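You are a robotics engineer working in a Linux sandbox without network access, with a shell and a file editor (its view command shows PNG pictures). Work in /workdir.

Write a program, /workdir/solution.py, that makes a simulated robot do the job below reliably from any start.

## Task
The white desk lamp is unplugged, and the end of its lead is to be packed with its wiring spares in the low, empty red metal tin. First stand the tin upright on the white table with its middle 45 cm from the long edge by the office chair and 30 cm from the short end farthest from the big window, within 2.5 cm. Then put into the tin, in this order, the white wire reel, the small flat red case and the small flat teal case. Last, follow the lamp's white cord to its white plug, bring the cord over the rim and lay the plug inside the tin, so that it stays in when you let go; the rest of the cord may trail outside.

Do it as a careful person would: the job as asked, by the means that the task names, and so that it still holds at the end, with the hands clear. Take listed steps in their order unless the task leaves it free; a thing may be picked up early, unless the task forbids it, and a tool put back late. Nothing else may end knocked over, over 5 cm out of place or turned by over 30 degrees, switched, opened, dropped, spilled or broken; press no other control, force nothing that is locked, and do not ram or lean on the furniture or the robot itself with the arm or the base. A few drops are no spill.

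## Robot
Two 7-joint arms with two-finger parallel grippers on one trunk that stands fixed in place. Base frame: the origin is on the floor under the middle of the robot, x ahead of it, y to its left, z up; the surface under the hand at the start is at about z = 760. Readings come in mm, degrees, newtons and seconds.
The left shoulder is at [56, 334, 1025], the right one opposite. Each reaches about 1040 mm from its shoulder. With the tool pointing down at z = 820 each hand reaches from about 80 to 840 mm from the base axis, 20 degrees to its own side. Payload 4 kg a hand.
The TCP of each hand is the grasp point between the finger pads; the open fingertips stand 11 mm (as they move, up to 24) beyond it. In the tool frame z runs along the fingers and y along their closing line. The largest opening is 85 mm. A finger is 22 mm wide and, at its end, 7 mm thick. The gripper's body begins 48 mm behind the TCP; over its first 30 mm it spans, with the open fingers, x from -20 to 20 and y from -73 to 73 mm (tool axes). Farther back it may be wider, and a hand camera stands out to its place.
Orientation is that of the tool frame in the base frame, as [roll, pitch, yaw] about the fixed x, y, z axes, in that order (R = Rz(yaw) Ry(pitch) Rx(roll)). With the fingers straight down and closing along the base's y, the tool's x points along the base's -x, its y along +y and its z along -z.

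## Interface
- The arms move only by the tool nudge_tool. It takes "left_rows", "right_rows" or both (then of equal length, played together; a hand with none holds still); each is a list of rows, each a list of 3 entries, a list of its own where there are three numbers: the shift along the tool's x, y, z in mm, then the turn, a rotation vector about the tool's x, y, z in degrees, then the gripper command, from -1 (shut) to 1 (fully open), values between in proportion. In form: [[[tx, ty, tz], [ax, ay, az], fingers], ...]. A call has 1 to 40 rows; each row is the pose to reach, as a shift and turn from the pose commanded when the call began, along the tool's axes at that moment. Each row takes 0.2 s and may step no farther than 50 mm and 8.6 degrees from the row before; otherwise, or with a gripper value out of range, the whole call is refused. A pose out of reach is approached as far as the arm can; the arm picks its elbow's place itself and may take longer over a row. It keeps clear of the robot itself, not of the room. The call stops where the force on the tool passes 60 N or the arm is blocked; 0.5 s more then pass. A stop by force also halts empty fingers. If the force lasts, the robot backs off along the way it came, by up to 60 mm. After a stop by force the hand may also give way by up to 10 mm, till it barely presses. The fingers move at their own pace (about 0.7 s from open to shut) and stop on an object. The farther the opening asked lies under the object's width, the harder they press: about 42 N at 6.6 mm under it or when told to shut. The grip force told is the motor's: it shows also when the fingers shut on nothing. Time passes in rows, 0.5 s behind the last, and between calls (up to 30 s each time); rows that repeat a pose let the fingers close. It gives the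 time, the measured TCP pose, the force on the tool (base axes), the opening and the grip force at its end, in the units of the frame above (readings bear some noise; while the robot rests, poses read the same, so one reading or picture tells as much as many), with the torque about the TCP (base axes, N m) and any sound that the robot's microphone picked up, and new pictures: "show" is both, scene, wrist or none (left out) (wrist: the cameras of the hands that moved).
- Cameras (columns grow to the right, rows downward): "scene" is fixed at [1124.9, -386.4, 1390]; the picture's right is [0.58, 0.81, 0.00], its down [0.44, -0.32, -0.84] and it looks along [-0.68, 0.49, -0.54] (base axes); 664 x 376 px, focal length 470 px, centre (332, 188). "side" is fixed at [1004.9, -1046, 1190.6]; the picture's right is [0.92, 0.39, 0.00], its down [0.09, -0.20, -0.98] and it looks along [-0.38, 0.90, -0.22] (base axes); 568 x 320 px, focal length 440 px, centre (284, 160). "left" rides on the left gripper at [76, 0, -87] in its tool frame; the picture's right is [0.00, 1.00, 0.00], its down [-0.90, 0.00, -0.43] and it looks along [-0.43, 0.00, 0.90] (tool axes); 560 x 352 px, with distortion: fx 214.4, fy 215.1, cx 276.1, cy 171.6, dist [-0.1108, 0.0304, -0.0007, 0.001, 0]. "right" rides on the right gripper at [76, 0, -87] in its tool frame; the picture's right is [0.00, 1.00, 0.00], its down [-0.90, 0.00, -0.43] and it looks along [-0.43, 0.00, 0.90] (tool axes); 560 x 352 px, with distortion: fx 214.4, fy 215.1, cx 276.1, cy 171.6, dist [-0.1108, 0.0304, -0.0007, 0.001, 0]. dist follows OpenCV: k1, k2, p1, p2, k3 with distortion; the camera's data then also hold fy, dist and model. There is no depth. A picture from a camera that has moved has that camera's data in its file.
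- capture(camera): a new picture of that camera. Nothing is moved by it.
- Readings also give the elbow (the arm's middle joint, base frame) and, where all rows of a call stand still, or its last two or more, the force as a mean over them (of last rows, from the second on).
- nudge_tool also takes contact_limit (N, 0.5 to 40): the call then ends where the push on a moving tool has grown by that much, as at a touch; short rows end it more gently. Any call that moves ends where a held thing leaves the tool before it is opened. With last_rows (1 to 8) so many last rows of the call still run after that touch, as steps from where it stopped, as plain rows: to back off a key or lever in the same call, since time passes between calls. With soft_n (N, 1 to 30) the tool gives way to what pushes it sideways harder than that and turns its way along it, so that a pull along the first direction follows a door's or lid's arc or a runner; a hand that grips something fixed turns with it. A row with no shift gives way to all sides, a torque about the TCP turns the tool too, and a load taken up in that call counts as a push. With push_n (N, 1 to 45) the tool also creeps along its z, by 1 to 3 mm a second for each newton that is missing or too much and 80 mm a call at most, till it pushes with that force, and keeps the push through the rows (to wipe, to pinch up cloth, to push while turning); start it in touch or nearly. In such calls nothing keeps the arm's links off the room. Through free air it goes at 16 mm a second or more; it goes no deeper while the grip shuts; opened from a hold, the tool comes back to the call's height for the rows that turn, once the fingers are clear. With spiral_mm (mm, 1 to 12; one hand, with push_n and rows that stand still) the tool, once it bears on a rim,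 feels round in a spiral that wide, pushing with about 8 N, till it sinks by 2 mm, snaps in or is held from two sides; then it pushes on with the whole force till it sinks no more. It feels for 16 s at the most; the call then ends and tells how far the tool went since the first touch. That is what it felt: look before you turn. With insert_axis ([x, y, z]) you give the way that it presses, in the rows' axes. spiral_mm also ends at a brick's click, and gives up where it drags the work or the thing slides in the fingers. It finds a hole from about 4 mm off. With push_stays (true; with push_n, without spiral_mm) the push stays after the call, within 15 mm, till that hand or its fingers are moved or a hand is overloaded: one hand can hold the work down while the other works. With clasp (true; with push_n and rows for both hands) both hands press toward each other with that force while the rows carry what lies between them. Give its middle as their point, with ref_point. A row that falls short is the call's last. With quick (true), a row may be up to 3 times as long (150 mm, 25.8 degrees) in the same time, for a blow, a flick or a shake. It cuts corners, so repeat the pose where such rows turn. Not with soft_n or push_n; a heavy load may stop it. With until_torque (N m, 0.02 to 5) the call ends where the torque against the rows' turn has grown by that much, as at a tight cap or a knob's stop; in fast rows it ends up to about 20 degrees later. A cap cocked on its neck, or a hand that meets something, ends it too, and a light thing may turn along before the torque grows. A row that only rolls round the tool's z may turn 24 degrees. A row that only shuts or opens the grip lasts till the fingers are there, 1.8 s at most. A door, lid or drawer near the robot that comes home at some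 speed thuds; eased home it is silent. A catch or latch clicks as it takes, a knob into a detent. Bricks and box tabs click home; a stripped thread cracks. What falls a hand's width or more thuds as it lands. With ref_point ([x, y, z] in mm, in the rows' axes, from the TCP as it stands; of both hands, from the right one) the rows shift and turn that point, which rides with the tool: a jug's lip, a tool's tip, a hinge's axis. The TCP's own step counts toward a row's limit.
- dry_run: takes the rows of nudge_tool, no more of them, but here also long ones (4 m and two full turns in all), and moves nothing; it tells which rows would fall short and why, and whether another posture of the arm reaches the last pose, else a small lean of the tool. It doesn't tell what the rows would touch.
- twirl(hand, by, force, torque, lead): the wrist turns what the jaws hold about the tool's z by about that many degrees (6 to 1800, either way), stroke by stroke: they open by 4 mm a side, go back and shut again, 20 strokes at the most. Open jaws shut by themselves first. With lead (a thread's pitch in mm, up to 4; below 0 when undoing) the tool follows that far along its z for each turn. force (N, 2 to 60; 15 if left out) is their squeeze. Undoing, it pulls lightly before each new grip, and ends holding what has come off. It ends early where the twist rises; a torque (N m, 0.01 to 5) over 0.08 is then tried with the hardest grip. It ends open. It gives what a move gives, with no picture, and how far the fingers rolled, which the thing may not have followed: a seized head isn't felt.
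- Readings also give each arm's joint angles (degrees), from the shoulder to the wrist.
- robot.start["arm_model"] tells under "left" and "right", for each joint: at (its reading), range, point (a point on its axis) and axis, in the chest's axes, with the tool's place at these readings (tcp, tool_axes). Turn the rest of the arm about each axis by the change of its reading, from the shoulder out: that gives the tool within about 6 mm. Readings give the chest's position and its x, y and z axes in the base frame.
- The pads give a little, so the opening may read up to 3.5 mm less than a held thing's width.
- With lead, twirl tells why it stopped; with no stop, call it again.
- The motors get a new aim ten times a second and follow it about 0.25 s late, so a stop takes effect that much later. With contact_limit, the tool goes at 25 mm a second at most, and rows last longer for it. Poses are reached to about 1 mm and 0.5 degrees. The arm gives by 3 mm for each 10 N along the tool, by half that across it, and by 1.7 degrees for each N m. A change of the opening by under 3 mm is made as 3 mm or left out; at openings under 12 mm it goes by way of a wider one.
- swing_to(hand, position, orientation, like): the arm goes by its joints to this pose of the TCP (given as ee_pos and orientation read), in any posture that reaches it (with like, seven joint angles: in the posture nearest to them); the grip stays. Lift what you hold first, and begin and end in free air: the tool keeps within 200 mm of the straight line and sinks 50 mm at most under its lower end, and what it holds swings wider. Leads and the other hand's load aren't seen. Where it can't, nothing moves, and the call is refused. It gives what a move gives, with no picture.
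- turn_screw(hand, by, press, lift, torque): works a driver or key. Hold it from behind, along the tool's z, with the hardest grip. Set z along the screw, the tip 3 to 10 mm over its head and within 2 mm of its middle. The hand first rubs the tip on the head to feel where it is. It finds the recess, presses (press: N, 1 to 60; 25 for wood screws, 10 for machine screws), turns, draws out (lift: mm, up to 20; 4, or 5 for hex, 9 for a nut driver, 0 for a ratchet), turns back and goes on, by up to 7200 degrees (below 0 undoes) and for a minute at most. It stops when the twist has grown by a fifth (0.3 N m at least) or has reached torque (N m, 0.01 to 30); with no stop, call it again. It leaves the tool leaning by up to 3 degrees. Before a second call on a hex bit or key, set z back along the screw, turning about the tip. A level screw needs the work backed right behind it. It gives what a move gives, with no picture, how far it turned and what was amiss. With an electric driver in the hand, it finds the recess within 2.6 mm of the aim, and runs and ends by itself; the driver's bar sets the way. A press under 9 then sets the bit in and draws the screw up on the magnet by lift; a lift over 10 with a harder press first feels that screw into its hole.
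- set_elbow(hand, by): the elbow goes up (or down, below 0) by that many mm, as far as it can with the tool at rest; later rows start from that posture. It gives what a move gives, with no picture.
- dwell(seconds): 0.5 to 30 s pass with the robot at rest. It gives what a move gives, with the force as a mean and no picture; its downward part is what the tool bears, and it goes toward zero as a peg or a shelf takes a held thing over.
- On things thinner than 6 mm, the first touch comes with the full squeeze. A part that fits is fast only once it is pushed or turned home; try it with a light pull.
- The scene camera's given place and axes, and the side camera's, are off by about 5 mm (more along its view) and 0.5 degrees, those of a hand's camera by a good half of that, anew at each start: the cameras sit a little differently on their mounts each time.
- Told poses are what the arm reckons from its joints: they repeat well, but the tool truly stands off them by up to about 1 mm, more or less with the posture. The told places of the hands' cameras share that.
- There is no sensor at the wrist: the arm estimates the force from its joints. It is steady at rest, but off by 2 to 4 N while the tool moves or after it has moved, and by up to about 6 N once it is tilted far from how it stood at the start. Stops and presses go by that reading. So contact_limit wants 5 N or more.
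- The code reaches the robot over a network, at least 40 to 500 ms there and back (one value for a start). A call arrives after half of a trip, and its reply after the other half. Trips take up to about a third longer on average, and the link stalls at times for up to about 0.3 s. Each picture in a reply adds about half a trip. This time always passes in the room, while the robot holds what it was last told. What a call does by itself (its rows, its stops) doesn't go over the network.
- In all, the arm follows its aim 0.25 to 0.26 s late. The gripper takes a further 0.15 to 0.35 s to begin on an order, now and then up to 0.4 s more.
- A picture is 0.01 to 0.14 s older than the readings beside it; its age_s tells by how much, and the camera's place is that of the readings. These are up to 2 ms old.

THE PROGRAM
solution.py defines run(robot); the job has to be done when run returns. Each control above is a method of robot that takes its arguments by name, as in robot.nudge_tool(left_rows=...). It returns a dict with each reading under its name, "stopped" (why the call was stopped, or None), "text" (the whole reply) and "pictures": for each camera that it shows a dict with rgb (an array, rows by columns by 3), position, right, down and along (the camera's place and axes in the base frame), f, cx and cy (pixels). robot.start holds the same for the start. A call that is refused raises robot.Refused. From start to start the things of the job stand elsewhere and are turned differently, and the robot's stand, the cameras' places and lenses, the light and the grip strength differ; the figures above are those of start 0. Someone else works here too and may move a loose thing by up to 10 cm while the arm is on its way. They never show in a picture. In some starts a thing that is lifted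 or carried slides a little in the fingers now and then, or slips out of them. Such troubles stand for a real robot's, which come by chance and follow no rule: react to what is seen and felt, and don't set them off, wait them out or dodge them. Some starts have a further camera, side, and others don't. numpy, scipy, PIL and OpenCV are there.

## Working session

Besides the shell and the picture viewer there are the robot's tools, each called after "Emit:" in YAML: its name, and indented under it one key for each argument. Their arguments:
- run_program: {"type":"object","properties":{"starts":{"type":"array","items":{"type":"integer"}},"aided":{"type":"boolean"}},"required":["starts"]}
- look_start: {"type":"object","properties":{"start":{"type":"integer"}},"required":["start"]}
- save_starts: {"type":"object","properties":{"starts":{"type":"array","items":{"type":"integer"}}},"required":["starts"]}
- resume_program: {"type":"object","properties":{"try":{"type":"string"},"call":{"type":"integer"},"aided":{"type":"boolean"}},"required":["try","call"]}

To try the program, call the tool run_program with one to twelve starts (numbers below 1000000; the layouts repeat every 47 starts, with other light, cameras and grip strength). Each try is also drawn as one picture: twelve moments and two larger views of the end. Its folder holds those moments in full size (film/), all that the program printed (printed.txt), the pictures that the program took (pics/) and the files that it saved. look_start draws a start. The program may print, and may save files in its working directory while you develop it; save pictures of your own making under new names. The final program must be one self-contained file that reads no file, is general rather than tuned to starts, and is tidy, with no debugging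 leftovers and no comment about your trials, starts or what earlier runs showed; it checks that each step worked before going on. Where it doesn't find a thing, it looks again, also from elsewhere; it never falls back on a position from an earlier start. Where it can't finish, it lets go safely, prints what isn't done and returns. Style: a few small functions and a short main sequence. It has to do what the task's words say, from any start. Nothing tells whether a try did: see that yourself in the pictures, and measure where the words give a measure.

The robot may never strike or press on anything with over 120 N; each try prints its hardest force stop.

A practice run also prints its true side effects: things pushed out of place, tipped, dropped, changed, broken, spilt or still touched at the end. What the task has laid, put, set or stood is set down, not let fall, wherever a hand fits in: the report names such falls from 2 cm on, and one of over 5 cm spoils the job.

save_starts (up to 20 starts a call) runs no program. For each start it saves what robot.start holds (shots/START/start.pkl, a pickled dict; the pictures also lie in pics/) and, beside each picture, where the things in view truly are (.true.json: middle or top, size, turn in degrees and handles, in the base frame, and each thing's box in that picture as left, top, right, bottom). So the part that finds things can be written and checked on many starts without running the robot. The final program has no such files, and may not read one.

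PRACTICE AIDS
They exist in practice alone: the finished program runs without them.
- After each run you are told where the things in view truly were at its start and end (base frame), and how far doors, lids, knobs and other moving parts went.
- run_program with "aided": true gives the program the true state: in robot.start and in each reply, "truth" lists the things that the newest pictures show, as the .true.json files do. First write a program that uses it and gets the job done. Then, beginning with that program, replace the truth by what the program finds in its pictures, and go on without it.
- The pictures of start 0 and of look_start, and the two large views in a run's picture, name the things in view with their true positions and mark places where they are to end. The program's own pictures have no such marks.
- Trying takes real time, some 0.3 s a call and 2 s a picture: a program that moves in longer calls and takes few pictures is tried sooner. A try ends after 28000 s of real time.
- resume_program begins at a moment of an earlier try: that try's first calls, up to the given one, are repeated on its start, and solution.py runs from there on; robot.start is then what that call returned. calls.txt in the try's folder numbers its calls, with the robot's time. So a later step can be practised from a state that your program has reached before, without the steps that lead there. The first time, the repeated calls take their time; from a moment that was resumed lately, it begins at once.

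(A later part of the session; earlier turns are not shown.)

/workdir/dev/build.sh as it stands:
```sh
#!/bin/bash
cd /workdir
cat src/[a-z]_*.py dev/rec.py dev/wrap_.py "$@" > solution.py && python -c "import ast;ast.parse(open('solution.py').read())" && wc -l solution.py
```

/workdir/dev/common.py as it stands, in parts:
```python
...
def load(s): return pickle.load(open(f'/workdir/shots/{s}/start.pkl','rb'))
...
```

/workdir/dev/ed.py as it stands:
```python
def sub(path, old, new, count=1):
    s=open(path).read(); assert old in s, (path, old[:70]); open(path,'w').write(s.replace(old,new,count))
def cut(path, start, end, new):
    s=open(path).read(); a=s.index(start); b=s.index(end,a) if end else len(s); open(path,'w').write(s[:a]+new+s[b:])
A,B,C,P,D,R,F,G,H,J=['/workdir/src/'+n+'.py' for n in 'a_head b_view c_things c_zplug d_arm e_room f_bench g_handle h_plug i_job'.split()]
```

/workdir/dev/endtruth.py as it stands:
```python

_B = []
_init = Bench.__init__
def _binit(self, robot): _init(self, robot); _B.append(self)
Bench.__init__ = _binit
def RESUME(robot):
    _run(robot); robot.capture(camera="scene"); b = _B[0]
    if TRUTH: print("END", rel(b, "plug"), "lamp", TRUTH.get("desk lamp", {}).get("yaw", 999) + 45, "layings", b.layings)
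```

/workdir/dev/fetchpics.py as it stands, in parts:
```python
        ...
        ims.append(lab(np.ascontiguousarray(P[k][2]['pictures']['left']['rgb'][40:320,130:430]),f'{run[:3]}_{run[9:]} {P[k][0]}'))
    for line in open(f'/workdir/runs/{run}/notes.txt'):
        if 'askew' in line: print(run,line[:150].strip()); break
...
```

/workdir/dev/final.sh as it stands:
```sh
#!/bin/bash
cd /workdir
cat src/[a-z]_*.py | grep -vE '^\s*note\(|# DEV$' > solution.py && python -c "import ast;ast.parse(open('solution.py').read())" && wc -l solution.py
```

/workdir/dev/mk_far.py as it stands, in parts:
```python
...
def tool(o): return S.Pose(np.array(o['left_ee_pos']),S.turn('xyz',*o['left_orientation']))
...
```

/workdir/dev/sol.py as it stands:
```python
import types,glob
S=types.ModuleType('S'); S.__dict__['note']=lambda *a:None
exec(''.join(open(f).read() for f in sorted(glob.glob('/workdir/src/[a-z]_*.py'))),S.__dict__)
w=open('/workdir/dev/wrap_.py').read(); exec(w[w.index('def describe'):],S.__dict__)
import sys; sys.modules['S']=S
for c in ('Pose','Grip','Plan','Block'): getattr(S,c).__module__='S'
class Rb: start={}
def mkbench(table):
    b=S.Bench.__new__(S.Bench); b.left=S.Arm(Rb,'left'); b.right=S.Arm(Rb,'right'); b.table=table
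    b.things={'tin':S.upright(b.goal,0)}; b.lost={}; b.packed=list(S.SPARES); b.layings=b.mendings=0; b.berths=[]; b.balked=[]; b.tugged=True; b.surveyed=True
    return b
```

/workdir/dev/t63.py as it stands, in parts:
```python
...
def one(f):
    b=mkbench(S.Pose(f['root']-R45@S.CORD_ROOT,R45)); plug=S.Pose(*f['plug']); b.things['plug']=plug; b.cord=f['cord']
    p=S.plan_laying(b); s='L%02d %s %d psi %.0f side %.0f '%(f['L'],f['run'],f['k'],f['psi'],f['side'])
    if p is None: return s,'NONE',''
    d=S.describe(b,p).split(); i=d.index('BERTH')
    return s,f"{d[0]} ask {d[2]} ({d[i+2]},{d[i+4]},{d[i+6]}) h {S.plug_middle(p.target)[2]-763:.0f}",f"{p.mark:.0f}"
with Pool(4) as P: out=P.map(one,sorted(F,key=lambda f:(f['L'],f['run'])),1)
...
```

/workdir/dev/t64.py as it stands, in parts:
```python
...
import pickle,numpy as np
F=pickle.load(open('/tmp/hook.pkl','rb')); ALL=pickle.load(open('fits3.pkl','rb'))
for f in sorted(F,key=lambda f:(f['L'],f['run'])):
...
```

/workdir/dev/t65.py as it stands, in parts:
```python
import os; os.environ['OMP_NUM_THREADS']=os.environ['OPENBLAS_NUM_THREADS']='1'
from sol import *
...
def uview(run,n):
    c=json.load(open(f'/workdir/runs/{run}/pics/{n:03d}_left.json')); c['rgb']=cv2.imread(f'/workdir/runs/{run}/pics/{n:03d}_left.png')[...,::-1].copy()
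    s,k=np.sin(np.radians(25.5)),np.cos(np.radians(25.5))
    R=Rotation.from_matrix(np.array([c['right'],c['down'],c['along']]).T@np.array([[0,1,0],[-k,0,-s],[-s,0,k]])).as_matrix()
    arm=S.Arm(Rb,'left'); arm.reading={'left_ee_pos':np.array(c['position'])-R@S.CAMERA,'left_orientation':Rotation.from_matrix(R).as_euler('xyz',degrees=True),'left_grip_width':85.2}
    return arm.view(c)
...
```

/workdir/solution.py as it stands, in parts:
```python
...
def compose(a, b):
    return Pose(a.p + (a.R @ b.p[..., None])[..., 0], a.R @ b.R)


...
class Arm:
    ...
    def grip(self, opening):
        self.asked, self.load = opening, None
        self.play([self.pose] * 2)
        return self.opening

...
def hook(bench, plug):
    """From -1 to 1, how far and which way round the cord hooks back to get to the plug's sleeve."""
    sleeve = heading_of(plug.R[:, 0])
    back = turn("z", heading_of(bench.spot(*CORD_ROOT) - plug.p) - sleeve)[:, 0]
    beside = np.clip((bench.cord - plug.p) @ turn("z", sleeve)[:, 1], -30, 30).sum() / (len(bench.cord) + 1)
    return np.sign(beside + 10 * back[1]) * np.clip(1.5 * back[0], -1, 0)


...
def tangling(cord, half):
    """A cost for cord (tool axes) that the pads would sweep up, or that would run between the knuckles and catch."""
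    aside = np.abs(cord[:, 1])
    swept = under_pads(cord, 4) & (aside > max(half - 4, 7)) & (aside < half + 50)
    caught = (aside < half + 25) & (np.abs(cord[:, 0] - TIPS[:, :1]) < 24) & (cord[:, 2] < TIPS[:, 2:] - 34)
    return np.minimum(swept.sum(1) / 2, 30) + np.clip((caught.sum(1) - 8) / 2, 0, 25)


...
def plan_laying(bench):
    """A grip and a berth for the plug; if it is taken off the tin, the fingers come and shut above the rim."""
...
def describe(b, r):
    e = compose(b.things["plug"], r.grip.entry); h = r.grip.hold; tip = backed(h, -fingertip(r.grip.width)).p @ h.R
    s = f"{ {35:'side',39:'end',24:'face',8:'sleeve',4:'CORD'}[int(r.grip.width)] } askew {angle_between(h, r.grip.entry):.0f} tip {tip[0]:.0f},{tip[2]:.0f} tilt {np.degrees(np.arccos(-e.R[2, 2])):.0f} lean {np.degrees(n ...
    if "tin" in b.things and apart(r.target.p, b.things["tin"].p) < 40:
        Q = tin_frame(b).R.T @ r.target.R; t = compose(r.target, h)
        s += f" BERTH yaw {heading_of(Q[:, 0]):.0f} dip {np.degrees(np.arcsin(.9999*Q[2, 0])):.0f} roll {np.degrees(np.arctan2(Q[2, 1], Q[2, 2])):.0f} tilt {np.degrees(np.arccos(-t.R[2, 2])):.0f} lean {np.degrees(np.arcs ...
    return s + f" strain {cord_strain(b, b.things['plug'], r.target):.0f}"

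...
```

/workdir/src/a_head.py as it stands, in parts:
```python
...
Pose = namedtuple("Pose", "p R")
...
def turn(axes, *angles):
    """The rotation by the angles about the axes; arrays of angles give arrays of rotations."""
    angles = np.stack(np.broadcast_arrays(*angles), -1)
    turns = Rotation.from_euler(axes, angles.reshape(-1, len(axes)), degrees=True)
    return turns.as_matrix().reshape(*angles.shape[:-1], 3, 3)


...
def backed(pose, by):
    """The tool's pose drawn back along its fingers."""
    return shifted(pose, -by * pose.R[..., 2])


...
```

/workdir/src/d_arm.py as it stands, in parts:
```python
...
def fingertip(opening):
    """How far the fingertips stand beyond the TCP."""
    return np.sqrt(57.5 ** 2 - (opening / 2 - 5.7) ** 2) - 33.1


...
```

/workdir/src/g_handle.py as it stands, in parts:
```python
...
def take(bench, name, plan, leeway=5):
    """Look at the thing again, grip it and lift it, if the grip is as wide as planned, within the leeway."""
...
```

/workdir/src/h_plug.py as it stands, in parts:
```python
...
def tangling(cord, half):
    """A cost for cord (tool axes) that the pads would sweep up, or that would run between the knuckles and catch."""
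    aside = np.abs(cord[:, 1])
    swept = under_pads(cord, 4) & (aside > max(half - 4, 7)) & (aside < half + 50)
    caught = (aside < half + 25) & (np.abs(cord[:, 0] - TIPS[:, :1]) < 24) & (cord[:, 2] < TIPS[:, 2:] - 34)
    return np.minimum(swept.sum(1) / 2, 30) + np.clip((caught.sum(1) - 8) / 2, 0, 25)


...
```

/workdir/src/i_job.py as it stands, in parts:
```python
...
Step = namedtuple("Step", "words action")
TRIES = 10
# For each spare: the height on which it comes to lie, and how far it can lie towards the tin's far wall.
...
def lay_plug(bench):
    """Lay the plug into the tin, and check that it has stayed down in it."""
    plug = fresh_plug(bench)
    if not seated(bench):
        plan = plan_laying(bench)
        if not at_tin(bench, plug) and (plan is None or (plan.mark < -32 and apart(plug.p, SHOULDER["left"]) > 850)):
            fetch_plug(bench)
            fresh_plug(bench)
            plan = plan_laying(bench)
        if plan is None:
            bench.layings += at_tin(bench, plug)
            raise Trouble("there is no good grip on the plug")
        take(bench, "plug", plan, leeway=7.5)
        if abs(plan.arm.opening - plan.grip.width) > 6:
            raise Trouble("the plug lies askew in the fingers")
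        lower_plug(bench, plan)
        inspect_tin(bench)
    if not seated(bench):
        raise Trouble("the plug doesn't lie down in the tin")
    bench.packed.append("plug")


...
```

View /workdir/tmp/a.png

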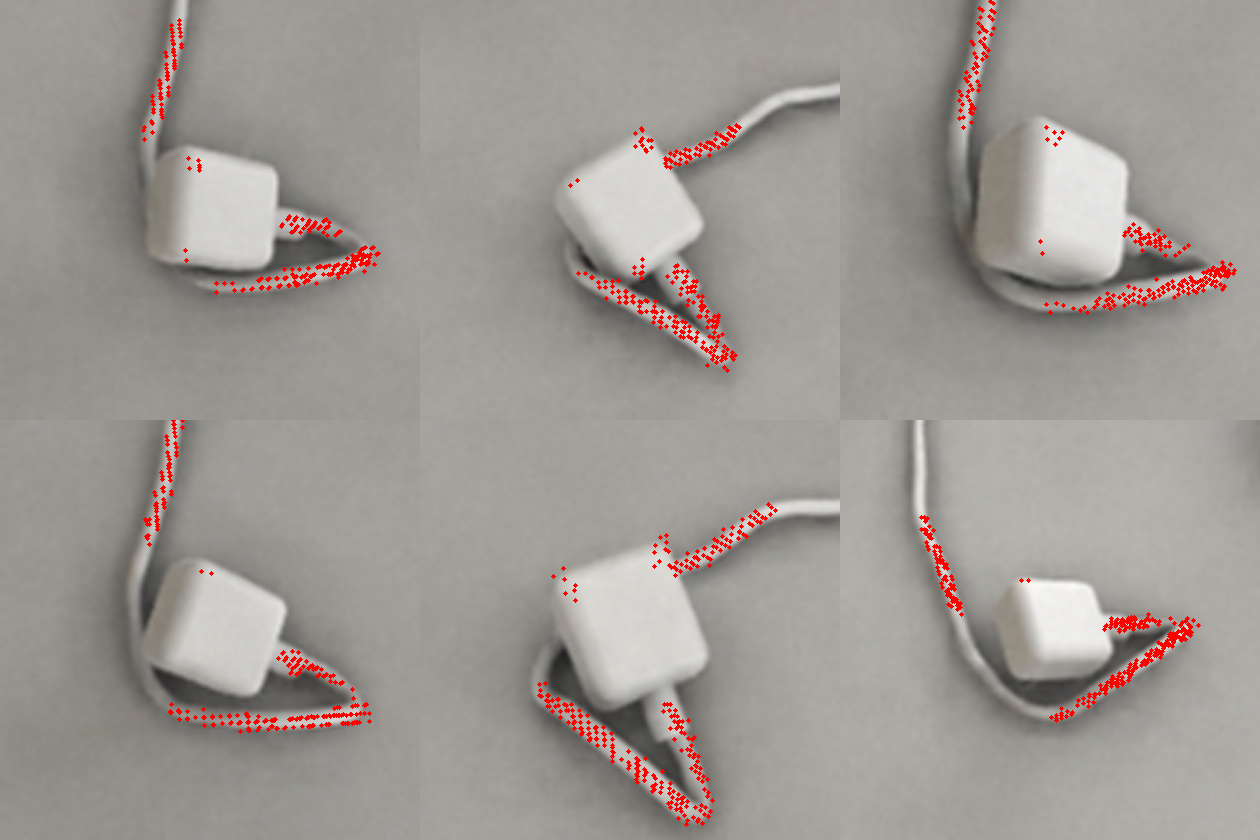

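```bash
cd /workdir/dev; cat > t66.py <<'E'
from sol import *
import pickle,re,numpy as np
F=[f for f in pickle.load(open('fits3.pkl','rb')) if f['grip'] in('side','end')]; rows=[]
for f in F:
    L=open('/workdir/runs/'+f['run'].replace('_','_start')+'/notes.txt').read().split('\n'); n0=f['pics'][-1][0]; tool=None; ws=[]
    for l in L:
        m=re.match(r'(\d+) (\S*) l t \S+ (\[.*?\]) (\[.*?\]) F .*? w (\S+)',l)
        if m and n0<int(m[1])<f['pic']:
            if 'take>feel' in m[2]: tool=S.Pose(np.array(eval(m[3])),S.turn('xyz',*eval(m[4]))); op=float(m[5]); ws=[]
            elif tool is not None: ws.append(float(m[5]))
    if tool is None or len(ws)<2: continue
    w={'side':35.4,'end':39.6}[f['grip']]; tip=S.backed(tool,-S.fingertip(w)).p; c=(f['cord']-tip)@tool.R; a=np.abs(c[:,1]-((S.Pose(*f['plug']).p-tip)@tool.R)[1]); half=w/2
    ok=(a>half-4)&(a<half+50); out=np.maximum(np.abs(c[:,0])-11,c[:,2])
    rows.append((ws[1]-w,ws[0]-w,f['run'],f['L'],f['k'],f['grip'],[int((ok&(out<m)).sum()) for m in (0,4,7,10)],[int((ok&(a<half+14)&(out<m)).sum()) for m in (0,4,7,10)],f['end'][2] if np.hypot(*f['end'][:2])<36 else 99))
rows.sort(reverse=True)
for r in rows[:24]: print('%.1f %.1f'%r[:2],*r[2:])
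R=[r for r in rows if r[0]<2.6]; print(len(R))
for j in (6,7): print(np.percentile([r[j] for r in R],[50,75,90,97],axis=0).T.round().tolist())
E
python t66.py
```

```text
5.8 7.1 058_1293 24 1 side [1, 2, 5, 5] [1, 2, 5, 5] 52
5.5 6.1 036_167 26 1 side [2, 3, 3, 3] [2, 3, 3, 3] 54
4.8 4.8 057_1011 24 3 side [8, 11, 18, 24] [8, 11, 18, 24] 59
4.6 7.4 042_400 24 1 side [4, 6, 9, 14] [4, 6, 9, 14] 53
4.6 4.6 057_870 24 1 side [5, 5, 6, 8] [5, 5, 6, 8] 57
4.2 4.6 056_781 29 2 side [0, 1, 25, 61] [0, 0, 7, 19] 49
4.1 7.2 042_386 10 1 side [12, 16, 27, 37] [12, 16, 27, 37] 60
4.0 6.3 056_766 14 1 side [0, 3, 3, 5] [0, 3, 3, 5] 59
3.9 4.6 055_798 46 1 side [3, 11, 21, 34] [0, 5, 11, 22] 99
3.9 4.3 056_789 37 2 end [1, 1, 1, 10] [1, 1, 1, 9] 57
3.8 4.1 055_786 34 1 side [5, 7, 8, 10] [5, 7, 8, 10] 50
3.7 4.2 036_166 25 1 side [0, 0, 0, 0] [0, 0, 0, 0] 51
3.4 4.2 056_764 12 1 side [0, 0, 1, 2] [0, 0, 1, 2] 60
3.3 3.3 045_541 24 1 end [0, 6, 16, 31] [0, 2, 4, 8] 65
3.0 3.0 041_353 24 3 side [4, 10, 20, 31] [4, 6, 9, 12] 69
3.0 3.0 038_236 1 2 side [2, 5, 8, 12] [1, 1, 1, 1] 57
3.0 3.0 037_219 31 1 side [0, 1, 8, 19] [0, 1, 8, 19] 60
2.9 2.9 056_789 37 1 end [0, 1, 8, 21] [0, 1, 7, 18] 99
2.9 2.9 039_302 20 1 end [0, 1, 9, 24] [0, 1, 7, 16] 61
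2.7 3.5 052_736 31 2 side [0, 0, 1, 6] [0, 0, 1, 6] 57
2.7 2.7 055_798 46 4 side [9, 12, 19, 35] [8, 10, 12, 13] 59
2.7 2.7 058_819 20 1 end [4, 4, 7, 21] [4, 4, 7, 15] 62
2.5 3.7 055_773 21 1 side [0, 0, 0, 0] [0, 0, 0, 0] 54
2.5 2.5 056_795 43 2 end [0, 6, 17, 26] [0, 3, 12, 16] 60
131
[[0.0, 1.0, 3.0, 6.0], [0.0, 2.0, 6.0, 13.0], [2.0, 6.0, 13.0, 22.0], [4.0, 15.0, 28.0, 36.0]]
[[0.0, 1.0, 3.0, 6.0], [0.0, 2.0, 4.0, 13.0], [1.0, 4.0, 8.0, 22.0], [2.0, 7.0, 15.0, 32.0]]
```

```bash
cd /workdir/dev; cp bak/final_059.py ../solution.py; cat > t67.py <<'E'
import os; os.environ['OMP_NUM_THREADS']=os.environ['OPENBLAS_NUM_THREADS']='1'
from sol import *
import pickle,numpy as np,sys
from multiprocessing import Pool
F=[f for f in pickle.load(open('/tmp/hook.pkl','rb')) if int(f['run'][:3])>=42]
R45=S.turn('z',-45)
def one(f):
    b=mkbench(S.Pose(f['root']-R45@S.CORD_ROOT,R45)); plug=S.Pose(*f['plug']); b.things['plug']=plug; b.cord=f['cord']
    p=S.plan_laying(b); s='L%02d %s %d'%(f['L'],f['run'],f['k'])
    if p is None: return s,'NONE','','',0,0
    d=S.describe(b,p).split(); i=d.index('BERTH'); e=S.compose(plug,p.grip.entry); w=p.grip.width
    tip=S.backed(e,-S.fingertip(w)).p; c=(f['cord']-tip)@e.R; a=np.abs(c[:,1]); n=int(((a>max(w/2-4,7))&(a<w/2+50)&(np.maximum(np.abs(c[:,0])-11,c[:,2])<4)).sum())
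    return s,d[0][:4],f"({d[i+2]},{d[i+4]},{d[i+6]})".replace('-0,','0,').replace('-0)','0)'),f"a{d[2]} {d[4]}",n,round(p.mark)
with Pool(4) as P: out=P.map(one,sorted(F,key=lambda f:(f['L'],f['run'])),1)
pickle.dump(out,open(sys.argv[1],'wb'))
if len(sys.argv)>2:
    old=pickle.load(open(sys.argv[2],'rb'))
    for a,b in zip(old,out):
        if a[1:3]!=b[1:3] or a[4]>3: print(*a,'->',*b[1:])
    print(len(out),sum(a[1:4]!=b[1:4] for a,b in zip(old,out)))
E
python t67.py /tmp/q0.pkl; python - <<'E'
from ed import *
sub(H,'np.minimum(swept.sum(1) / 2, 30)','np.minimum(1.5 * swept.sum(1), 30)')
E
python t67.py /tmp/q1.pkl /tmp/q0.pkl
```

```text
L02 054_754 1 side (90,15,0) a0 5,0 4 -5 -> side (90,15,0) a0 0,-4 0 -6
L03 052_708 1 slee (75,75,-75) a0 16,-22 24 -40 -> side (0,60,0) a45 0,-4 0 -45
L07 045_477 1 face (-120,15,90) a0 -10,-8 10 -53 -> face (-120,15,90) a12 -10,-8 4 -61
L07 058_853 3 side (90,60,0) a8 5,-4 1 -32 -> side (90,45,0) a18 0,0 0 -33
L08 054_760 1 slee (75,45,15) a0 34,-1 4 -8 -> slee (75,45,15) a0 34,-1 4 -12
L09 054_761 1 side (90,15,0) a0 -10,-4 4 -16 -> side (90,15,0) a8 -10,-4 3 -19
L10 042_386 1 side (0,15,0) a18 5,9 16 -27 -> side (0,15,0) a29 0,9 4 -34
L10 045_433 1 side (0,15,0) a8 15,9 5 -20 -> side (0,15,0) a8 15,9 5 -25
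L10 056_762 1 side (0,15,0) a18 -0,9 17 -28 -> side (0,15,0) a16 -5,9 7 -35
L13 052_718 1 slee (0,30,30) a0 35,9 17 -36 -> slee (0,30,30) a0 35,2 15 -53
L13 052_718 2 slee (75,75,-30) a0 15,-22 18 -24 -> side (75,45,0) a8 -5,0 1 -28
L13 058_812 1 side (0,15,0) a8 10,0 34 -32 -> end (-15,0,-15) a11 -5,-8 0 -43
L18 054_770 1 side (90,15,0) a0 10,0 4 -4 -> side (90,15,0) a0 10,0 4 -8
L20 058_819 1 end (165,0,60) a11 -5,-8 10 -54 -> face (150,0,75) a24 15,9 0 -54
L24 042_353 1 side (15,75,-165) a0 0,-8 5 -29 -> side (15,75,-165) a0 0,-8 5 -34
L24 042_400 1 side (180,30,0) a25 10,4 5 -56 -> side (120,30,-15) a36 5,0 0 -59
L24 042_447 1 slee (-15,30,-45) a0 -31,-6 7 -38 -> slee (-15,30,-45) a0 -31,-6 7 -45
L24 045_541 1 end (120,15,-60) a8 5,-8 6 -31 -> face (105,45,-90) a24 15,4 0 -34
L24 045_588 1 end (120,15,-60) a16 15,0 7 -53 -> end (120,15,-60) a16 15,0 7 -60
L24 056_776 1 side (180,15,0) a0 15,9 19 -55 -> face (-30,75,-75) a12 0,-8 5 -61
L24 057_1011 1 face (-90,60,-105) a0 15,-4 8 -57 -> face (-120,75,-45) a0 15,-8 6 -64
L24 057_1058 1 slee (-15,30,-60) a0 -32,-6 6 -40 -> slee (-15,30,-60) a0 -32,-6 6 -46
L24 057_1105 1 slee (-15,30,-45) a0 -31,-6 17 -43 -> face (-15,30,-75) a27 -10,-4 2 -51
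L24 057_823 1 slee (120,30,-60) a0 -31,-7 38 -56 -> face (-15,75,-90) a0 10,-8 0 -61
L24 057_870 1 side (120,30,-15) a29 5,0 4 -55 -> side (120,30,-15) a29 5,0 4 -59
L24 057_917 1 face (-120,60,-90) a0 5,-8 9 -53 -> face (-30,75,-75) a12 0,-8 5 -60
L24 058_1199 1 side (180,30,0) a23 10,4 3 -52 -> side (120,30,-15) a29 5,0 1 -53
L24 058_1293 1 side (120,45,-15) a23 5,-0 4 -55 -> side (180,30,0) a23 15,9 1 -57
L24 058_1387 1 side (90,15,0) a8 -15,0 4 -44 -> side (90,15,0) a8 -15,0 4 -48
L25 055_777 1 slee (0,15,-15) a0 35,9 6 -22 -> side (0,30,0) a23 10,9 0 -27
L30 052_735 1 slee (-75,45,0) a0 -22,-19 5 -24 -> slee (-75,45,0) a0 -22,-19 5 -29
L31 052_736 1 side (0,15,0) a29 5,9 6 -27 -> side (0,15,0) a29 -0,9 3 -31
L34 055_786 1 side (0,30,15) a16 10,-0 7 -25 -> side (0,30,15) a16 5,-0 6 -32
L35 052_740 1 side (90,15,0) a0 -10,-4 4 -16 -> side (90,15,0) a18 5,0 0 -20
L39 056_791 2 end (165,15,60) a8 -0,-8 5 -39 -> end (165,15,60) a11 -0,-8 1 -42
L43 056_795 2 end (150,15,30) a8 -5,-8 5 -40 -> end (150,15,30) a11 -15,4 0 -43
L44 055_796 1 face (30,75,-60) a12 5,-8 7 -36 -> side (0,75,-135) a0 -5,-8 1 -41
L46 055_798 1 side (0,15,0) a18 10,9 6 -13 -> side (15,15,0) a8 -5,-4 0 -16
L46 055_798 2 side (0,15,0) a0 5,9 14 -16 -> side (0,15,0) a18 5,0 3 -23
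102 32
```

```bash
cd /workdir/dev; python - <<'E'
from ed import *
sub(H,'np.minimum(1.5 * swept.sum(1), 30)','np.minimum(swept.sum(1) * (1.5 if half > 10 else 0.5), 30)')
sub(H,'''    """A cost for cord (tool axes) that the pads would sweep up, or that would run between the knuckles and catch."""''','''    """A cost for cord (tool axes) that the pads would sweep up, or that would run between the knuckles and catch.

    Cord pinched against the plug's body is the worst: its loop stays under the plug and shortens it."""''')
sub(J,'''        take(bench, "plug", plan, leeway=7.5)
''','''        take(bench, "plug", plan, leeway=3.6 if len(bench.balked) < 3 else 7.5)  # wider, it may pinch the cord too
''')
sub(J,'TRIES = 10','TRIES = 12')
E
sed -i 's/its loop stays under the plug and shortens it\./it stays looped under the plug, and tugs at the lamp./' ../src/h_plug.py; diff -r bak/src_058 ../src; bash build.sh dev/endtruth.py
```

```text
diff -r bak/src_058/h_plug.py ../src/h_plug.py
149c149,151
<     """A cost for cord (tool axes) that the pads would sweep up, or that would run between the knuckles and catch."""
---
>     """A cost for cord (tool axes) that the pads would sweep up, or that would run between the knuckles and catch.
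> 
>     Cord pinched against the plug's body is the worst: it stays looped under the plug, and tugs at the lamp."""
153c155
<     return np.minimum(swept.sum(1) / 2, 30) + np.clip((caught.sum(1) - 8) / 2, 0, 25)
---
>     return np.minimum(swept.sum(1) * (1.5 if half > 10 else 0.5), 30) + np.clip((caught.sum(1) - 8) / 2, 0, 25)
diff -r bak/src_058/i_job.py ../src/i_job.py
6c6
< TRIES = 10
---
> TRIES = 12
224c224
<         take(bench, "plug", plan, leeway=7.5)
---
>         take(bench, "plug", plan, leeway=3.6 if len(bench.balked) < 3 else 7.5)  # wider, it may pinch the cord too
1633 solution.py
```

Emit:
run_program:
  starts: [831,878,925,809,856,903,845,892,830,1481,1528,833]
  aided: true

```text
start 831: the program ran to its end; ended at 547 s after 302 calls; force stops 0; side effects: none; picture: runs/063_start831/film.png
truly, at the start (base frame, mm): scrap tin middle [661.0, 33.0, 790.0], turned 157.0 degrees; art table top top [1082.0, -473.0, 760.0], turned -45.0 degrees; wire reel middle [657.0, -347.0, 770.0], turned -141.0 degrees; clip case middle [310.0, -64.0, 767.0], turned 136.0 degrees; washer case middle [767.0, -87.0, 767.0], turned -91.0 degrees; desk lamp plug middle [842.0, 154.0, 779.0], turned 23.0 degrees; thread spool middle [714.0, -389.0, 782.0], turned -45.0 degrees
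truly, at the end (base frame, mm): scrap tin middle [750.0, 71.0, 790.0], turned -178.0 degrees; wire reel middle [757.0, 60.0, 774.0], turned -175.0 degrees; clip case middle [759.0, 62.0, 791.0], turned -135.0 degrees; washer case middle [758.0, 57.0, 805.0], turned -152.0 degrees; desk lamp plug middle [751.0, 93.0, 817.0], turned 94.0 degrees
truly, parts that move: desk lamp head turns from 0 (shut) to 70 (open) degrees: -0 at the start, -0 to -0 on the way, -0 at the end; desk lamp switch slides from 0 (shut) to 16 (open) mm: 0 at the start, 0 to 0 on the way, 0 at the end; stapler arm turns from 0 (shut) to 9 (open) degrees: -0 at the start, -0 to -0 on the way, -0 at the end
Trouble in putting the reel into the tin: the reel left the fingers.
Trouble in putting the reel into the tin: the reel left the fingers.
Trouble in laying the plug into the tin: the plug doesn't lie down in the tin.
Trouble in laying the plug into the tin: the grip on the plug is 0 mm wide.
The tin stands at its place, packed.
END plug [-18, 13, 57] t21 lamp 5.0 layings 2

start 878: the program ran to its end; ended at 1031 s after 435 calls; force stops 0; side effects: none; picture: runs/063_start878/film.png
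truly, at the start (base frame, mm): scrap tin middle [661.0, 33.0, 790.0], turned 157.0 degrees; art table top top [1082.0, -473.0, 760.0], turned -45.0 degrees; wire reel middle [657.0, -347.0, 770.0], turned -141.0 degrees; clip case middle [310.0, -64.0, 767.0], turned 136.0 degrees; washer case middle [767.0, -87.0, 767.0], turned -91.0 degrees; desk lamp plug middle [842.0, 154.0, 779.0], turned 23.0 degrees
truly, at the end (base frame, mm): scrap tin middle [755.0, 70.0, 790.0], turned 165.0 degrees; wire reel middle [764.0, 61.0, 774.0], turned 180.0 degrees; clip case middle [764.0, 60.0, 791.0], turned -143.0 degrees; washer case middle [766.0, 58.0, 805.0], turned -141.0 degrees; desk lamp plug middle [745.0, 74.0, 820.0], turned 69.0 degrees
truly, parts that move: desk lamp head turns from 0 (shut) to 70 (open) degrees: -0 at the start, -0 to -0 on the way, -0 at the end; desk lamp switch slides from 0 (shut) to 16 (open) mm: 0 at the start, 0 to 0 on the way, 0 at the end; stapler arm turns from 0 (shut) to 9 (open) degrees: -0 at the start, -0 to -0 on the way, -0 at the end
Trouble in standing the tin at its place: the tin left the fingers.
Trouble in putting the reel into the tin: the reel left the fingers.
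Trouble in laying the plug into the tin: the plug left the fingers.
Trouble in laying the plug into the tin: the grip on the plug is 44 mm wide.
Trouble in laying the plug into the tin: the grip on the plug is 0 mm wide.
Trouble in laying the plug into the tin: the plug doesn't lie down in the tin.
Trouble in laying the plug into the tin: the plug doesn't lie down in the tin.
Trouble in laying the plug into the tin: the plug doesn't lie down in the tin.
The tin stands at its place, packed.
END plug [-9, -6, 60] t19 lamp 14.0 layings 4

start 925: the program ran to its end; ended at 330 s after 187 calls; force stops 0; side effects: none; picture: runs/063_start925/film.png
truly, at the start (base frame, mm): scrap tin middle [661.0, 33.0, 790.0], turned 157.0 degrees; art table top top [1082.0, -473.0, 760.0], turned -45.0 degrees; wire reel middle [657.0, -347.0, 770.0], turned -141.0 degrees; clip case middle [310.0, -64.0, 767.0], turned 136.0 degrees; washer case middle [767.0, -87.0, 767.0], turned -91.0 degrees; desk lamp plug middle [842.0, 154.0, 779.0], turned 23.0 degrees
truly, at the end (base frame, mm): scrap tin middle [753.0, 71.0, 790.0], turned 173.0 degrees; wire reel middle [761.0, 60.0, 774.0], turned 126.0 degrees; clip case middle [760.0, 60.0, 791.0], turned -143.0 degrees; washer case middle [762.0, 58.0, 805.0], turned -144.0 degrees; desk lamp plug middle [744.0, 81.0, 814.0], turned 50.0 degrees
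truly, parts that move: desk lamp head turns from 0 (shut) to 70 (open) degrees: -0 at the start, -0 to -0 on the way, -0 at the end; desk lamp switch slides from 0 (shut) to 16 (open) mm: 0 at the start, 0 to 0 on the way, 0 at the end; stapler arm turns from 0 (shut) to 9 (open) degrees: -0 at the start, -0 to -0 on the way, -0 at the end
The tin stands at its place, packed.
END plug [-13, -2, 54] t12 lamp 13.0 layings 1

start 809: the program ran to its end; ended at 396 s after 207 calls; force stops 0; side effects: none; picture: runs/063_start809/film.png
truly, at the start (base frame, mm): scrap tin middle [721.0, -74.0, 790.0], turned -10.0 degrees; art table top top [1117.0, -438.0, 760.0], turned -45.0 degrees; wire reel middle [586.0, -276.0, 770.0], turned -26.0 degrees; clip case middle [495.0, 197.0, 767.0], turned 62.0 degrees; washer case middle [598.0, -152.0, 767.0], turned -25.0 degrees; desk lamp plug middle [932.0, 107.0, 779.0], turned 32.0 degrees
truly, at the end (base frame, mm): scrap tin middle [781.0, 109.0, 790.0], turned -18.0 degrees; wire reel middle [786.0, 97.0, 774.0], turned 2.0 degrees; clip case middle [785.0, 97.0, 791.0], turned 17.0 degrees; washer case middle [786.0, 94.0, 805.0], turned 17.0 degrees; desk lamp plug middle [783.0, 133.0, 814.0], turned 107.0 degrees
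truly, parts that move: desk lamp head turns from 0 (shut) to 70 (open) degrees: -0 at the start, -0 to -0 on the way, -0 at the end; desk lamp switch slides from 0 (shut) to 16 (open) mm: 0 at the start, 0 to 0 on the way, 0 at the end; stapler arm turns from 0 (shut) to 9 (open) degrees: -0 at the start, -0 to -0 on the way, -0 at the end
Trouble in putting the reel into the tin: the reel isn't as it was last seen.
Trouble in laying the plug into the tin: the plug doesn't lie down in the tin.
The tin stands at its place, packed.
END plug [-18, 16, 54] t28 lamp 16.0 layings 2

start 856: the program ran to its end; ended at 516 s after 260 calls; force stops 0; side effects: none; picture: runs/063_start856/film.png
truly, at the start (base frame, mm): scrap tin middle [721.0, -74.0, 790.0], turned -10.0 degrees; art table top top [1117.0, -438.0, 760.0], turned -45.0 degrees; wire reel middle [586.0, -276.0, 770.0], turned -26.0 degrees; clip case middle [495.0, 197.0, 767.0], turned 62.0 degrees; washer case middle [598.0, -152.0, 767.0], turned -25.0 degrees; desk lamp plug middle [932.0, 107.0, 779.0], turned 32.0 degrees; thread spool middle [750.0, -353.0, 782.0], turned -45.0 degrees
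truly, at the end (base frame, mm): scrap tin middle [782.0, 110.0, 790.0], turned 12.0 degrees; wire reel middle [789.0, 98.0, 774.0], turned -28.0 degrees; clip case middle [790.0, 100.0, 791.0], turned 35.0 degrees; washer case middle [790.0, 97.0, 805.0], turned 35.0 degrees; desk lamp plug middle [784.0, 128.0, 817.0], turned 11.0 degrees
truly, parts that move: desk lamp head turns from 0 (shut) to 70 (open) degrees: -0 at the start, -0 to -0 on the way, -0 at the end; desk lamp switch slides from 0 (shut) to 16 (open) mm: 0 at the start, 0 to 0 on the way, 0 at the end; stapler arm turns from 0 (shut) to 9 (open) degrees: -0 at the start, -0 to -0 on the way, -0 at the end
Trouble in standing the tin at its place: the tin isn't as it was last seen.
Trouble in laying the plug into the tin: the plug doesn't go down into the tin.
Trouble in laying the plug into the tin: the grip on the plug is 40 mm wide.
The tin stands at its place, packed.
END plug [-13, 13, 57] t90 lamp 18.0 layings 1

start 903: the program ran to its end; ended at 1548 s after 624 calls; force stops 0; side effects: none; picture: runs/063_start903/film.png
truly, at the start (base frame, mm): scrap tin middle [721.0, -74.0, 790.0], turned -10.0 degrees; art table top top [1117.0, -438.0, 760.0], turned -45.0 degrees; wire reel middle [586.0, -276.0, 770.0], turned -26.0 degrees; clip case middle [495.0, 197.0, 767.0], turned 62.0 degrees; washer case middle [598.0, -152.0, 767.0], turned -25.0 degrees; desk lamp plug middle [932.0, 107.0, 779.0], turned 32.0 degrees; thread spool middle [750.0, -353.0, 782.0], turned -45.0 degrees
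truly, at the end (base frame, mm): scrap tin middle [782.0, 92.0, 790.0], turned -112.0 degrees; art table top top [1117.0, -438.0, 760.0], turned -45.0 degrees; wire reel middle [772.0, 85.0, 774.0], turned -137.0 degrees; clip case middle [777.0, 83.0, 791.0], turned -71.0 degrees; washer case middle [775.0, 82.0, 805.0], turned -68.0 degrees; desk lamp plug middle [798.0, 105.0, 826.0], turned 108.0 degrees
truly, parts that move: desk lamp head turns from 0 (shut) to 70 (open) degrees: -0 at the start, -0 to -0 on the way, -0 at the end; desk lamp switch slides from 0 (shut) to 16 (open) mm: 0 at the start, 0 to 0 on the way, 0 at the end; stapler arm turns from 0 (shut) to 9 (open) degrees: -0 at the start, -0 to -0 on the way, -0 at the end
Trouble in laying the plug into the tin: the plug doesn't lie down in the tin.
Trouble in laying the plug into the tin: the plug doesn't lie down in the tin.
Trouble in laying the plug into the tin: the plug doesn't lie down in the tin.
Trouble in laying the plug into the tin: the grip on the plug is 0 mm wide.
Trouble in laying the plug into the tin: the tin isn't as it was last seen.
Trouble in laying the plug into the tin: the plug doesn't go down into the tin.
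Trouble in laying the plug into the tin: the plug doesn't go down into the tin.
Trouble in laying the plug into the tin: the plug doesn't lie down in the tin.
Trouble in laying the plug into the tin: the plug doesn't go down into the tin.
Trouble in laying the plug into the tin: the plug doesn't lie down in the tin.
The tin stands at its place, packed.
END plug [-1, 21, 66] t56 lamp 18.0 layings 6

start 845: the program ran to its end; ended at 494 s after 284 calls; force stops 0; side effects: none; picture: runs/063_start845/film.png
truly, at the start (base frame, mm): scrap tin middle [542.0, 147.0, 790.0], turned 138.0 degrees; art table top top [1117.0, -438.0, 760.0], turned -45.0 degrees; wire reel middle [529.0, -64.0, 770.0], turned 167.0 degrees; clip case middle [451.0, -151.0, 767.0], turned -86.0 degrees; washer case middle [636.0, -344.0, 767.0], turned 138.0 degrees; desk lamp plug middle [1006.0, 491.0, 782.0], turned -2.0 degrees; thread spool middle [750.0, -354.0, 782.0], turned -45.0 degrees
truly, at the end (base frame, mm): scrap tin middle [784.0, 108.0, 790.0], turned 143.0 degrees; wire reel middle [793.0, 98.0, 774.0], turned 154.0 degrees; clip case middle [793.0, 98.0, 791.0], turned -138.0 degrees; washer case middle [795.0, 96.0, 805.0], turned -139.0 degrees; desk lamp plug middle [773.0, 122.0, 818.0], turned 7.0 degrees
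truly, parts that move: desk lamp head turns from 0 (shut) to 70 (open) degrees: -0 at the start, -0 to -0 on the way, -0 at the end; desk lamp switch slides from 0 (shut) to 16 (open) mm: 0 at the start, 0 to 0 on the way, 0 at the end
Trouble in putting the teal case into the tin: the teal case left the fingers.
Trouble in laying the plug into the tin: the grip on the plug is 40 mm wide.
Trouble in laying the plug into the tin: the grip on the plug is 43 mm wide.
Trouble in laying the plug into the tin: the plug doesn't lie down in the tin.
The tin stands at its place, packed.
END plug [-18, 0, 58] t47 lamp 19.0 layings 2

start 892: the program ran to its end; ended at 309 s after 170 calls; force stops 0; side effects: none; picture: runs/063_start892/film.png
truly, at the start (base frame, mm): scrap tin middle [542.0, 147.0, 790.0], turned 138.0 degrees; art table top top [1117.0, -438.0, 760.0], turned -45.0 degrees; wire reel middle [529.0, -64.0, 770.0], turned 167.0 degrees; clip case middle [451.0, -151.0, 767.0], turned -86.0 degrees; washer case middle [636.0, -344.0, 767.0], turned 138.0 degrees; desk lamp plug middle [1006.0, 491.0, 782.0], turned -2.0 degrees
truly, at the end (base frame, mm): scrap tin middle [790.0, 105.0, 790.0], turned 145.0 degrees; wire reel middle [799.0, 96.0, 774.0], turned 163.0 degrees; clip case middle [799.0, 95.0, 791.0], turned -136.0 degrees; washer case middle [801.0, 94.0, 805.0], turned -136.0 degrees; desk lamp plug middle [781.0, 111.0, 818.0], turned 77.0 degrees
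truly, parts that move: desk lamp head turns from 0 (shut) to 70 (open) degrees: -0 at the start, -0 to -0 on the way, -0 at the end; desk lamp switch slides from 0 (shut) to 16 (open) mm: 0 at the start, 0 to 0 on the way, 0 at the end
The tin stands at its place, packed.
END plug [-10, -3, 58] t10 lamp 0.0 layings 1

start 830: the program ran to its end; ended at 454 s after 232 calls; force stops 0; side effects: none; picture: runs/063_start830/film.png
truly, at the start (base frame, mm): scrap tin middle [742.0, 336.0, 790.0], turned 89.0 degrees; art table top top [1153.0, -403.0, 760.0], turned -45.0 degrees; wire reel middle [748.0, -272.0, 770.0], turned -145.0 degrees; clip case middle [702.0, -112.0, 767.0], turned -7.0 degrees; washer case middle [815.0, -121.0, 767.0], turned -91.0 degrees; desk lamp plug middle [962.0, 112.0, 779.0], turned 24.0 degrees
truly, at the end (base frame, mm): scrap tin middle [833.0, 136.0, 790.0], turned 70.0 degrees; wire reel middle [839.0, 127.0, 774.0], turned -154.0 degrees; clip case middle [841.0, 127.0, 791.0], turned 41.0 degrees; washer case middle [842.0, 124.0, 805.0], turned -142.0 degrees; desk lamp plug middle [826.0, 160.0, 809.0], turned 128.0 degrees
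truly, parts that move: desk lamp head turns from 0 (shut) to 70 (open) degrees: -0 at the start, -0 to -0 on the way, -0 at the end; desk lamp switch slides from 0 (shut) to 16 (open) mm: 0 at the start, 0 to 0 on the way, 0 at the end; stapler arm turns from 0 (shut) to 9 (open) degrees: -0 at the start, -0 to -0 on the way, -0 at the end
Trouble in putting the reel into the tin: the reel isn't as it was last seen.
Trouble in laying the plug into the tin: the plug doesn't lie down in the tin.
Trouble in laying the plug into the tin: the plug left the fingers.
The tin stands at its place, packed.
END plug [-23, 10, 49] t31 lamp 14.0 layings 1

start 1481: the program ran to its end; ended at 396 s after 207 calls; force stops 0; side effects: none; picture: runs/063_start1481/film.png
truly, at the start (base frame, mm): scrap tin middle [537.0, 190.0, 790.0], turned 46.0 degrees; art table top top [1153.0, -403.0, 760.0], turned -45.0 degrees; wire reel middle [682.0, -165.0, 770.0], turned 48.0 degrees; clip case middle [450.0, -57.0, 767.0], turned 28.0 degrees; washer case middle [793.0, -45.0, 767.0], turned -151.0 degrees; desk lamp plug middle [1035.0, 521.0, 780.0], turned -135.0 degrees
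truly, at the end (base frame, mm): scrap tin middle [834.0, 147.0, 790.0], turned 15.0 degrees; wire reel middle [836.0, 135.0, 774.0], turned 14.0 degrees; clip case middle [836.0, 134.0, 791.0], turned 10.0 degrees; washer case middle [835.0, 131.0, 805.0], turned -172.0 degrees; desk lamp plug middle [827.0, 163.0, 816.0], turned -22.0 degrees
truly, parts that move: desk lamp head turns from 0 (shut) to 70 (open) degrees: -0 at the start, -0 to -0 on the way, -0 at the end; desk lamp switch slides from 0 (shut) to 16 (open) mm: 0 at the start, 0 to 0 on the way, -0 at the end
Trouble in laying the plug into the tin: the plug doesn't lie down in the tin.
The tin stands at its place, packed.
END plug [-17, 5, 56] t90 lamp 11.0 layings 2

start 1528: the program ran to its end; ended at 309 s after 186 calls; force stops 0; side effects: none; picture: runs/063_start1528/film.png
truly, at the start (base frame, mm): scrap tin middle [537.0, 190.0, 790.0], turned 46.0 degrees; art table top top [1153.0, -403.0, 760.0], turned -45.0 degrees; wire reel middle [682.0, -165.0, 770.0], turned 48.0 degrees; clip case middle [450.0, -57.0, 767.0], turned 28.0 degrees; washer case middle [793.0, -45.0, 767.0], turned -151.0 degrees; desk lamp plug middle [1035.0, 521.0, 780.0], turned -135.0 degrees
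truly, at the end (base frame, mm): scrap tin middle [822.0, 143.0, 790.0], turned 46.0 degrees; art table top top [1153.0, -403.0, 760.0], turned -45.0 degrees; wire reel middle [823.0, 129.0, 774.0], turned 53.0 degrees; clip case middle [830.0, 133.0, 791.0], turned 41.0 degrees; washer case middle [832.0, 131.0, 805.0], turned -139.0 degrees; desk lamp plug middle [802.0, 163.0, 813.0], turned -141.0 degrees
truly, parts that move: desk lamp head turns from 0 (shut) to 70 (open) degrees: -0 at the start, -0 to -0 on the way, -0 at the end; desk lamp switch slides from 0 (shut) to 16 (open) mm: 0 at the start, 0 to 0 on the way, 0 at the end
Trouble in putting the reel into the tin: the reel left the fingers.
The tin stands at its place, packed.
END plug [-28, -2, 53] t36 lamp 28.0 layings 1

start 833: the program ran to its end; ended at 363 s after 194 calls; force stops 0; side effects: none; picture: runs/063_start833/film.png
truly, at the start (base frame, mm): scrap tin middle [621.0, 47.0, 790.0], turned 32.0 degrees; art table top top [1117.0, -438.0, 760.0], turned -45.0 degrees; wire reel middle [717.0, -114.0, 770.0], turned -86.0 degrees; clip case middle [352.0, -34.0, 767.0], turned 153.0 degrees; washer case middle [745.0, -196.0, 767.0], turned -96.0 degrees; desk lamp plug middle [1020.0, 497.0, 776.0], turned -69.0 degrees; thread spool middle [750.0, -353.0, 782.0], turned -45.0 degrees
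truly, at the end (base frame, mm): scrap tin middle [797.0, 111.0, 790.0], turned 43.0 degrees; wire reel middle [804.0, 100.0, 774.0], turned -127.0 degrees; clip case middle [803.0, 101.0, 791.0], turned -150.0 degrees; washer case middle [805.0, 98.0, 805.0], turned -149.0 degrees; desk lamp plug middle [803.0, 128.0, 816.0], turned 50.0 degrees
truly, parts that move: desk lamp head turns from 0 (shut) to 70 (open) degrees: -0 at the start, -0 to -0 on the way, -0 at the end; desk lamp switch slides from 0 (shut) to 16 (open) mm: 0 at the start, 0 to 0 on the way, 0 at the end
Trouble in standing the tin at its place: the tin isn't as it was last seen.
The tin stands at its place, packed.
END plug [-10, 15, 56] t17 lamp 0.0 layings 1
```

```bash
cd /workdir; bash dev/final.sh; wc -l solution.py; awk 'length>120' solution.py | wc -l; grep -n "note(\|DEV\|truth" solution.py | head; python -m pyflakes solution.py 2>&1 | head; md5sum solution.py; diff dev/bak/final_059.py solution.py
```

```text
1540 solution.py
1540 solution.py
0
python3.13: No module named pyflakes
e75600be63c61869266e36c20d8223f1  solution.py
1171c1171,1173
<     """A cost for cord (tool axes) that the pads would sweep up, or that would run between the knuckles and catch."""
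---
>     """A cost for cord (tool axes) that the pads would sweep up, or that would run between the knuckles and catch.
> 
>     Cord pinched against the plug's body is the worst: it stays looped under the plug, and tugs at the lamp."""
1175c1177
<     return np.minimum(swept.sum(1) / 2, 30) + np.clip((caught.sum(1) - 8) / 2, 0, 25)
---
>     return np.minimum(swept.sum(1) * (1.5 if half > 10 else 0.5), 30) + np.clip((caught.sum(1) - 8) / 2, 0, 25)
1255c1257
< TRIES = 10
---
> TRIES = 12
1468c1470
<         take(bench, "plug", plan, leeway=7.5)
---
>         take(bench, "plug", plan, leeway=3.6 if len(bench.balked) < 3 else 7.5)  # wider, it may pinch the cord too
```

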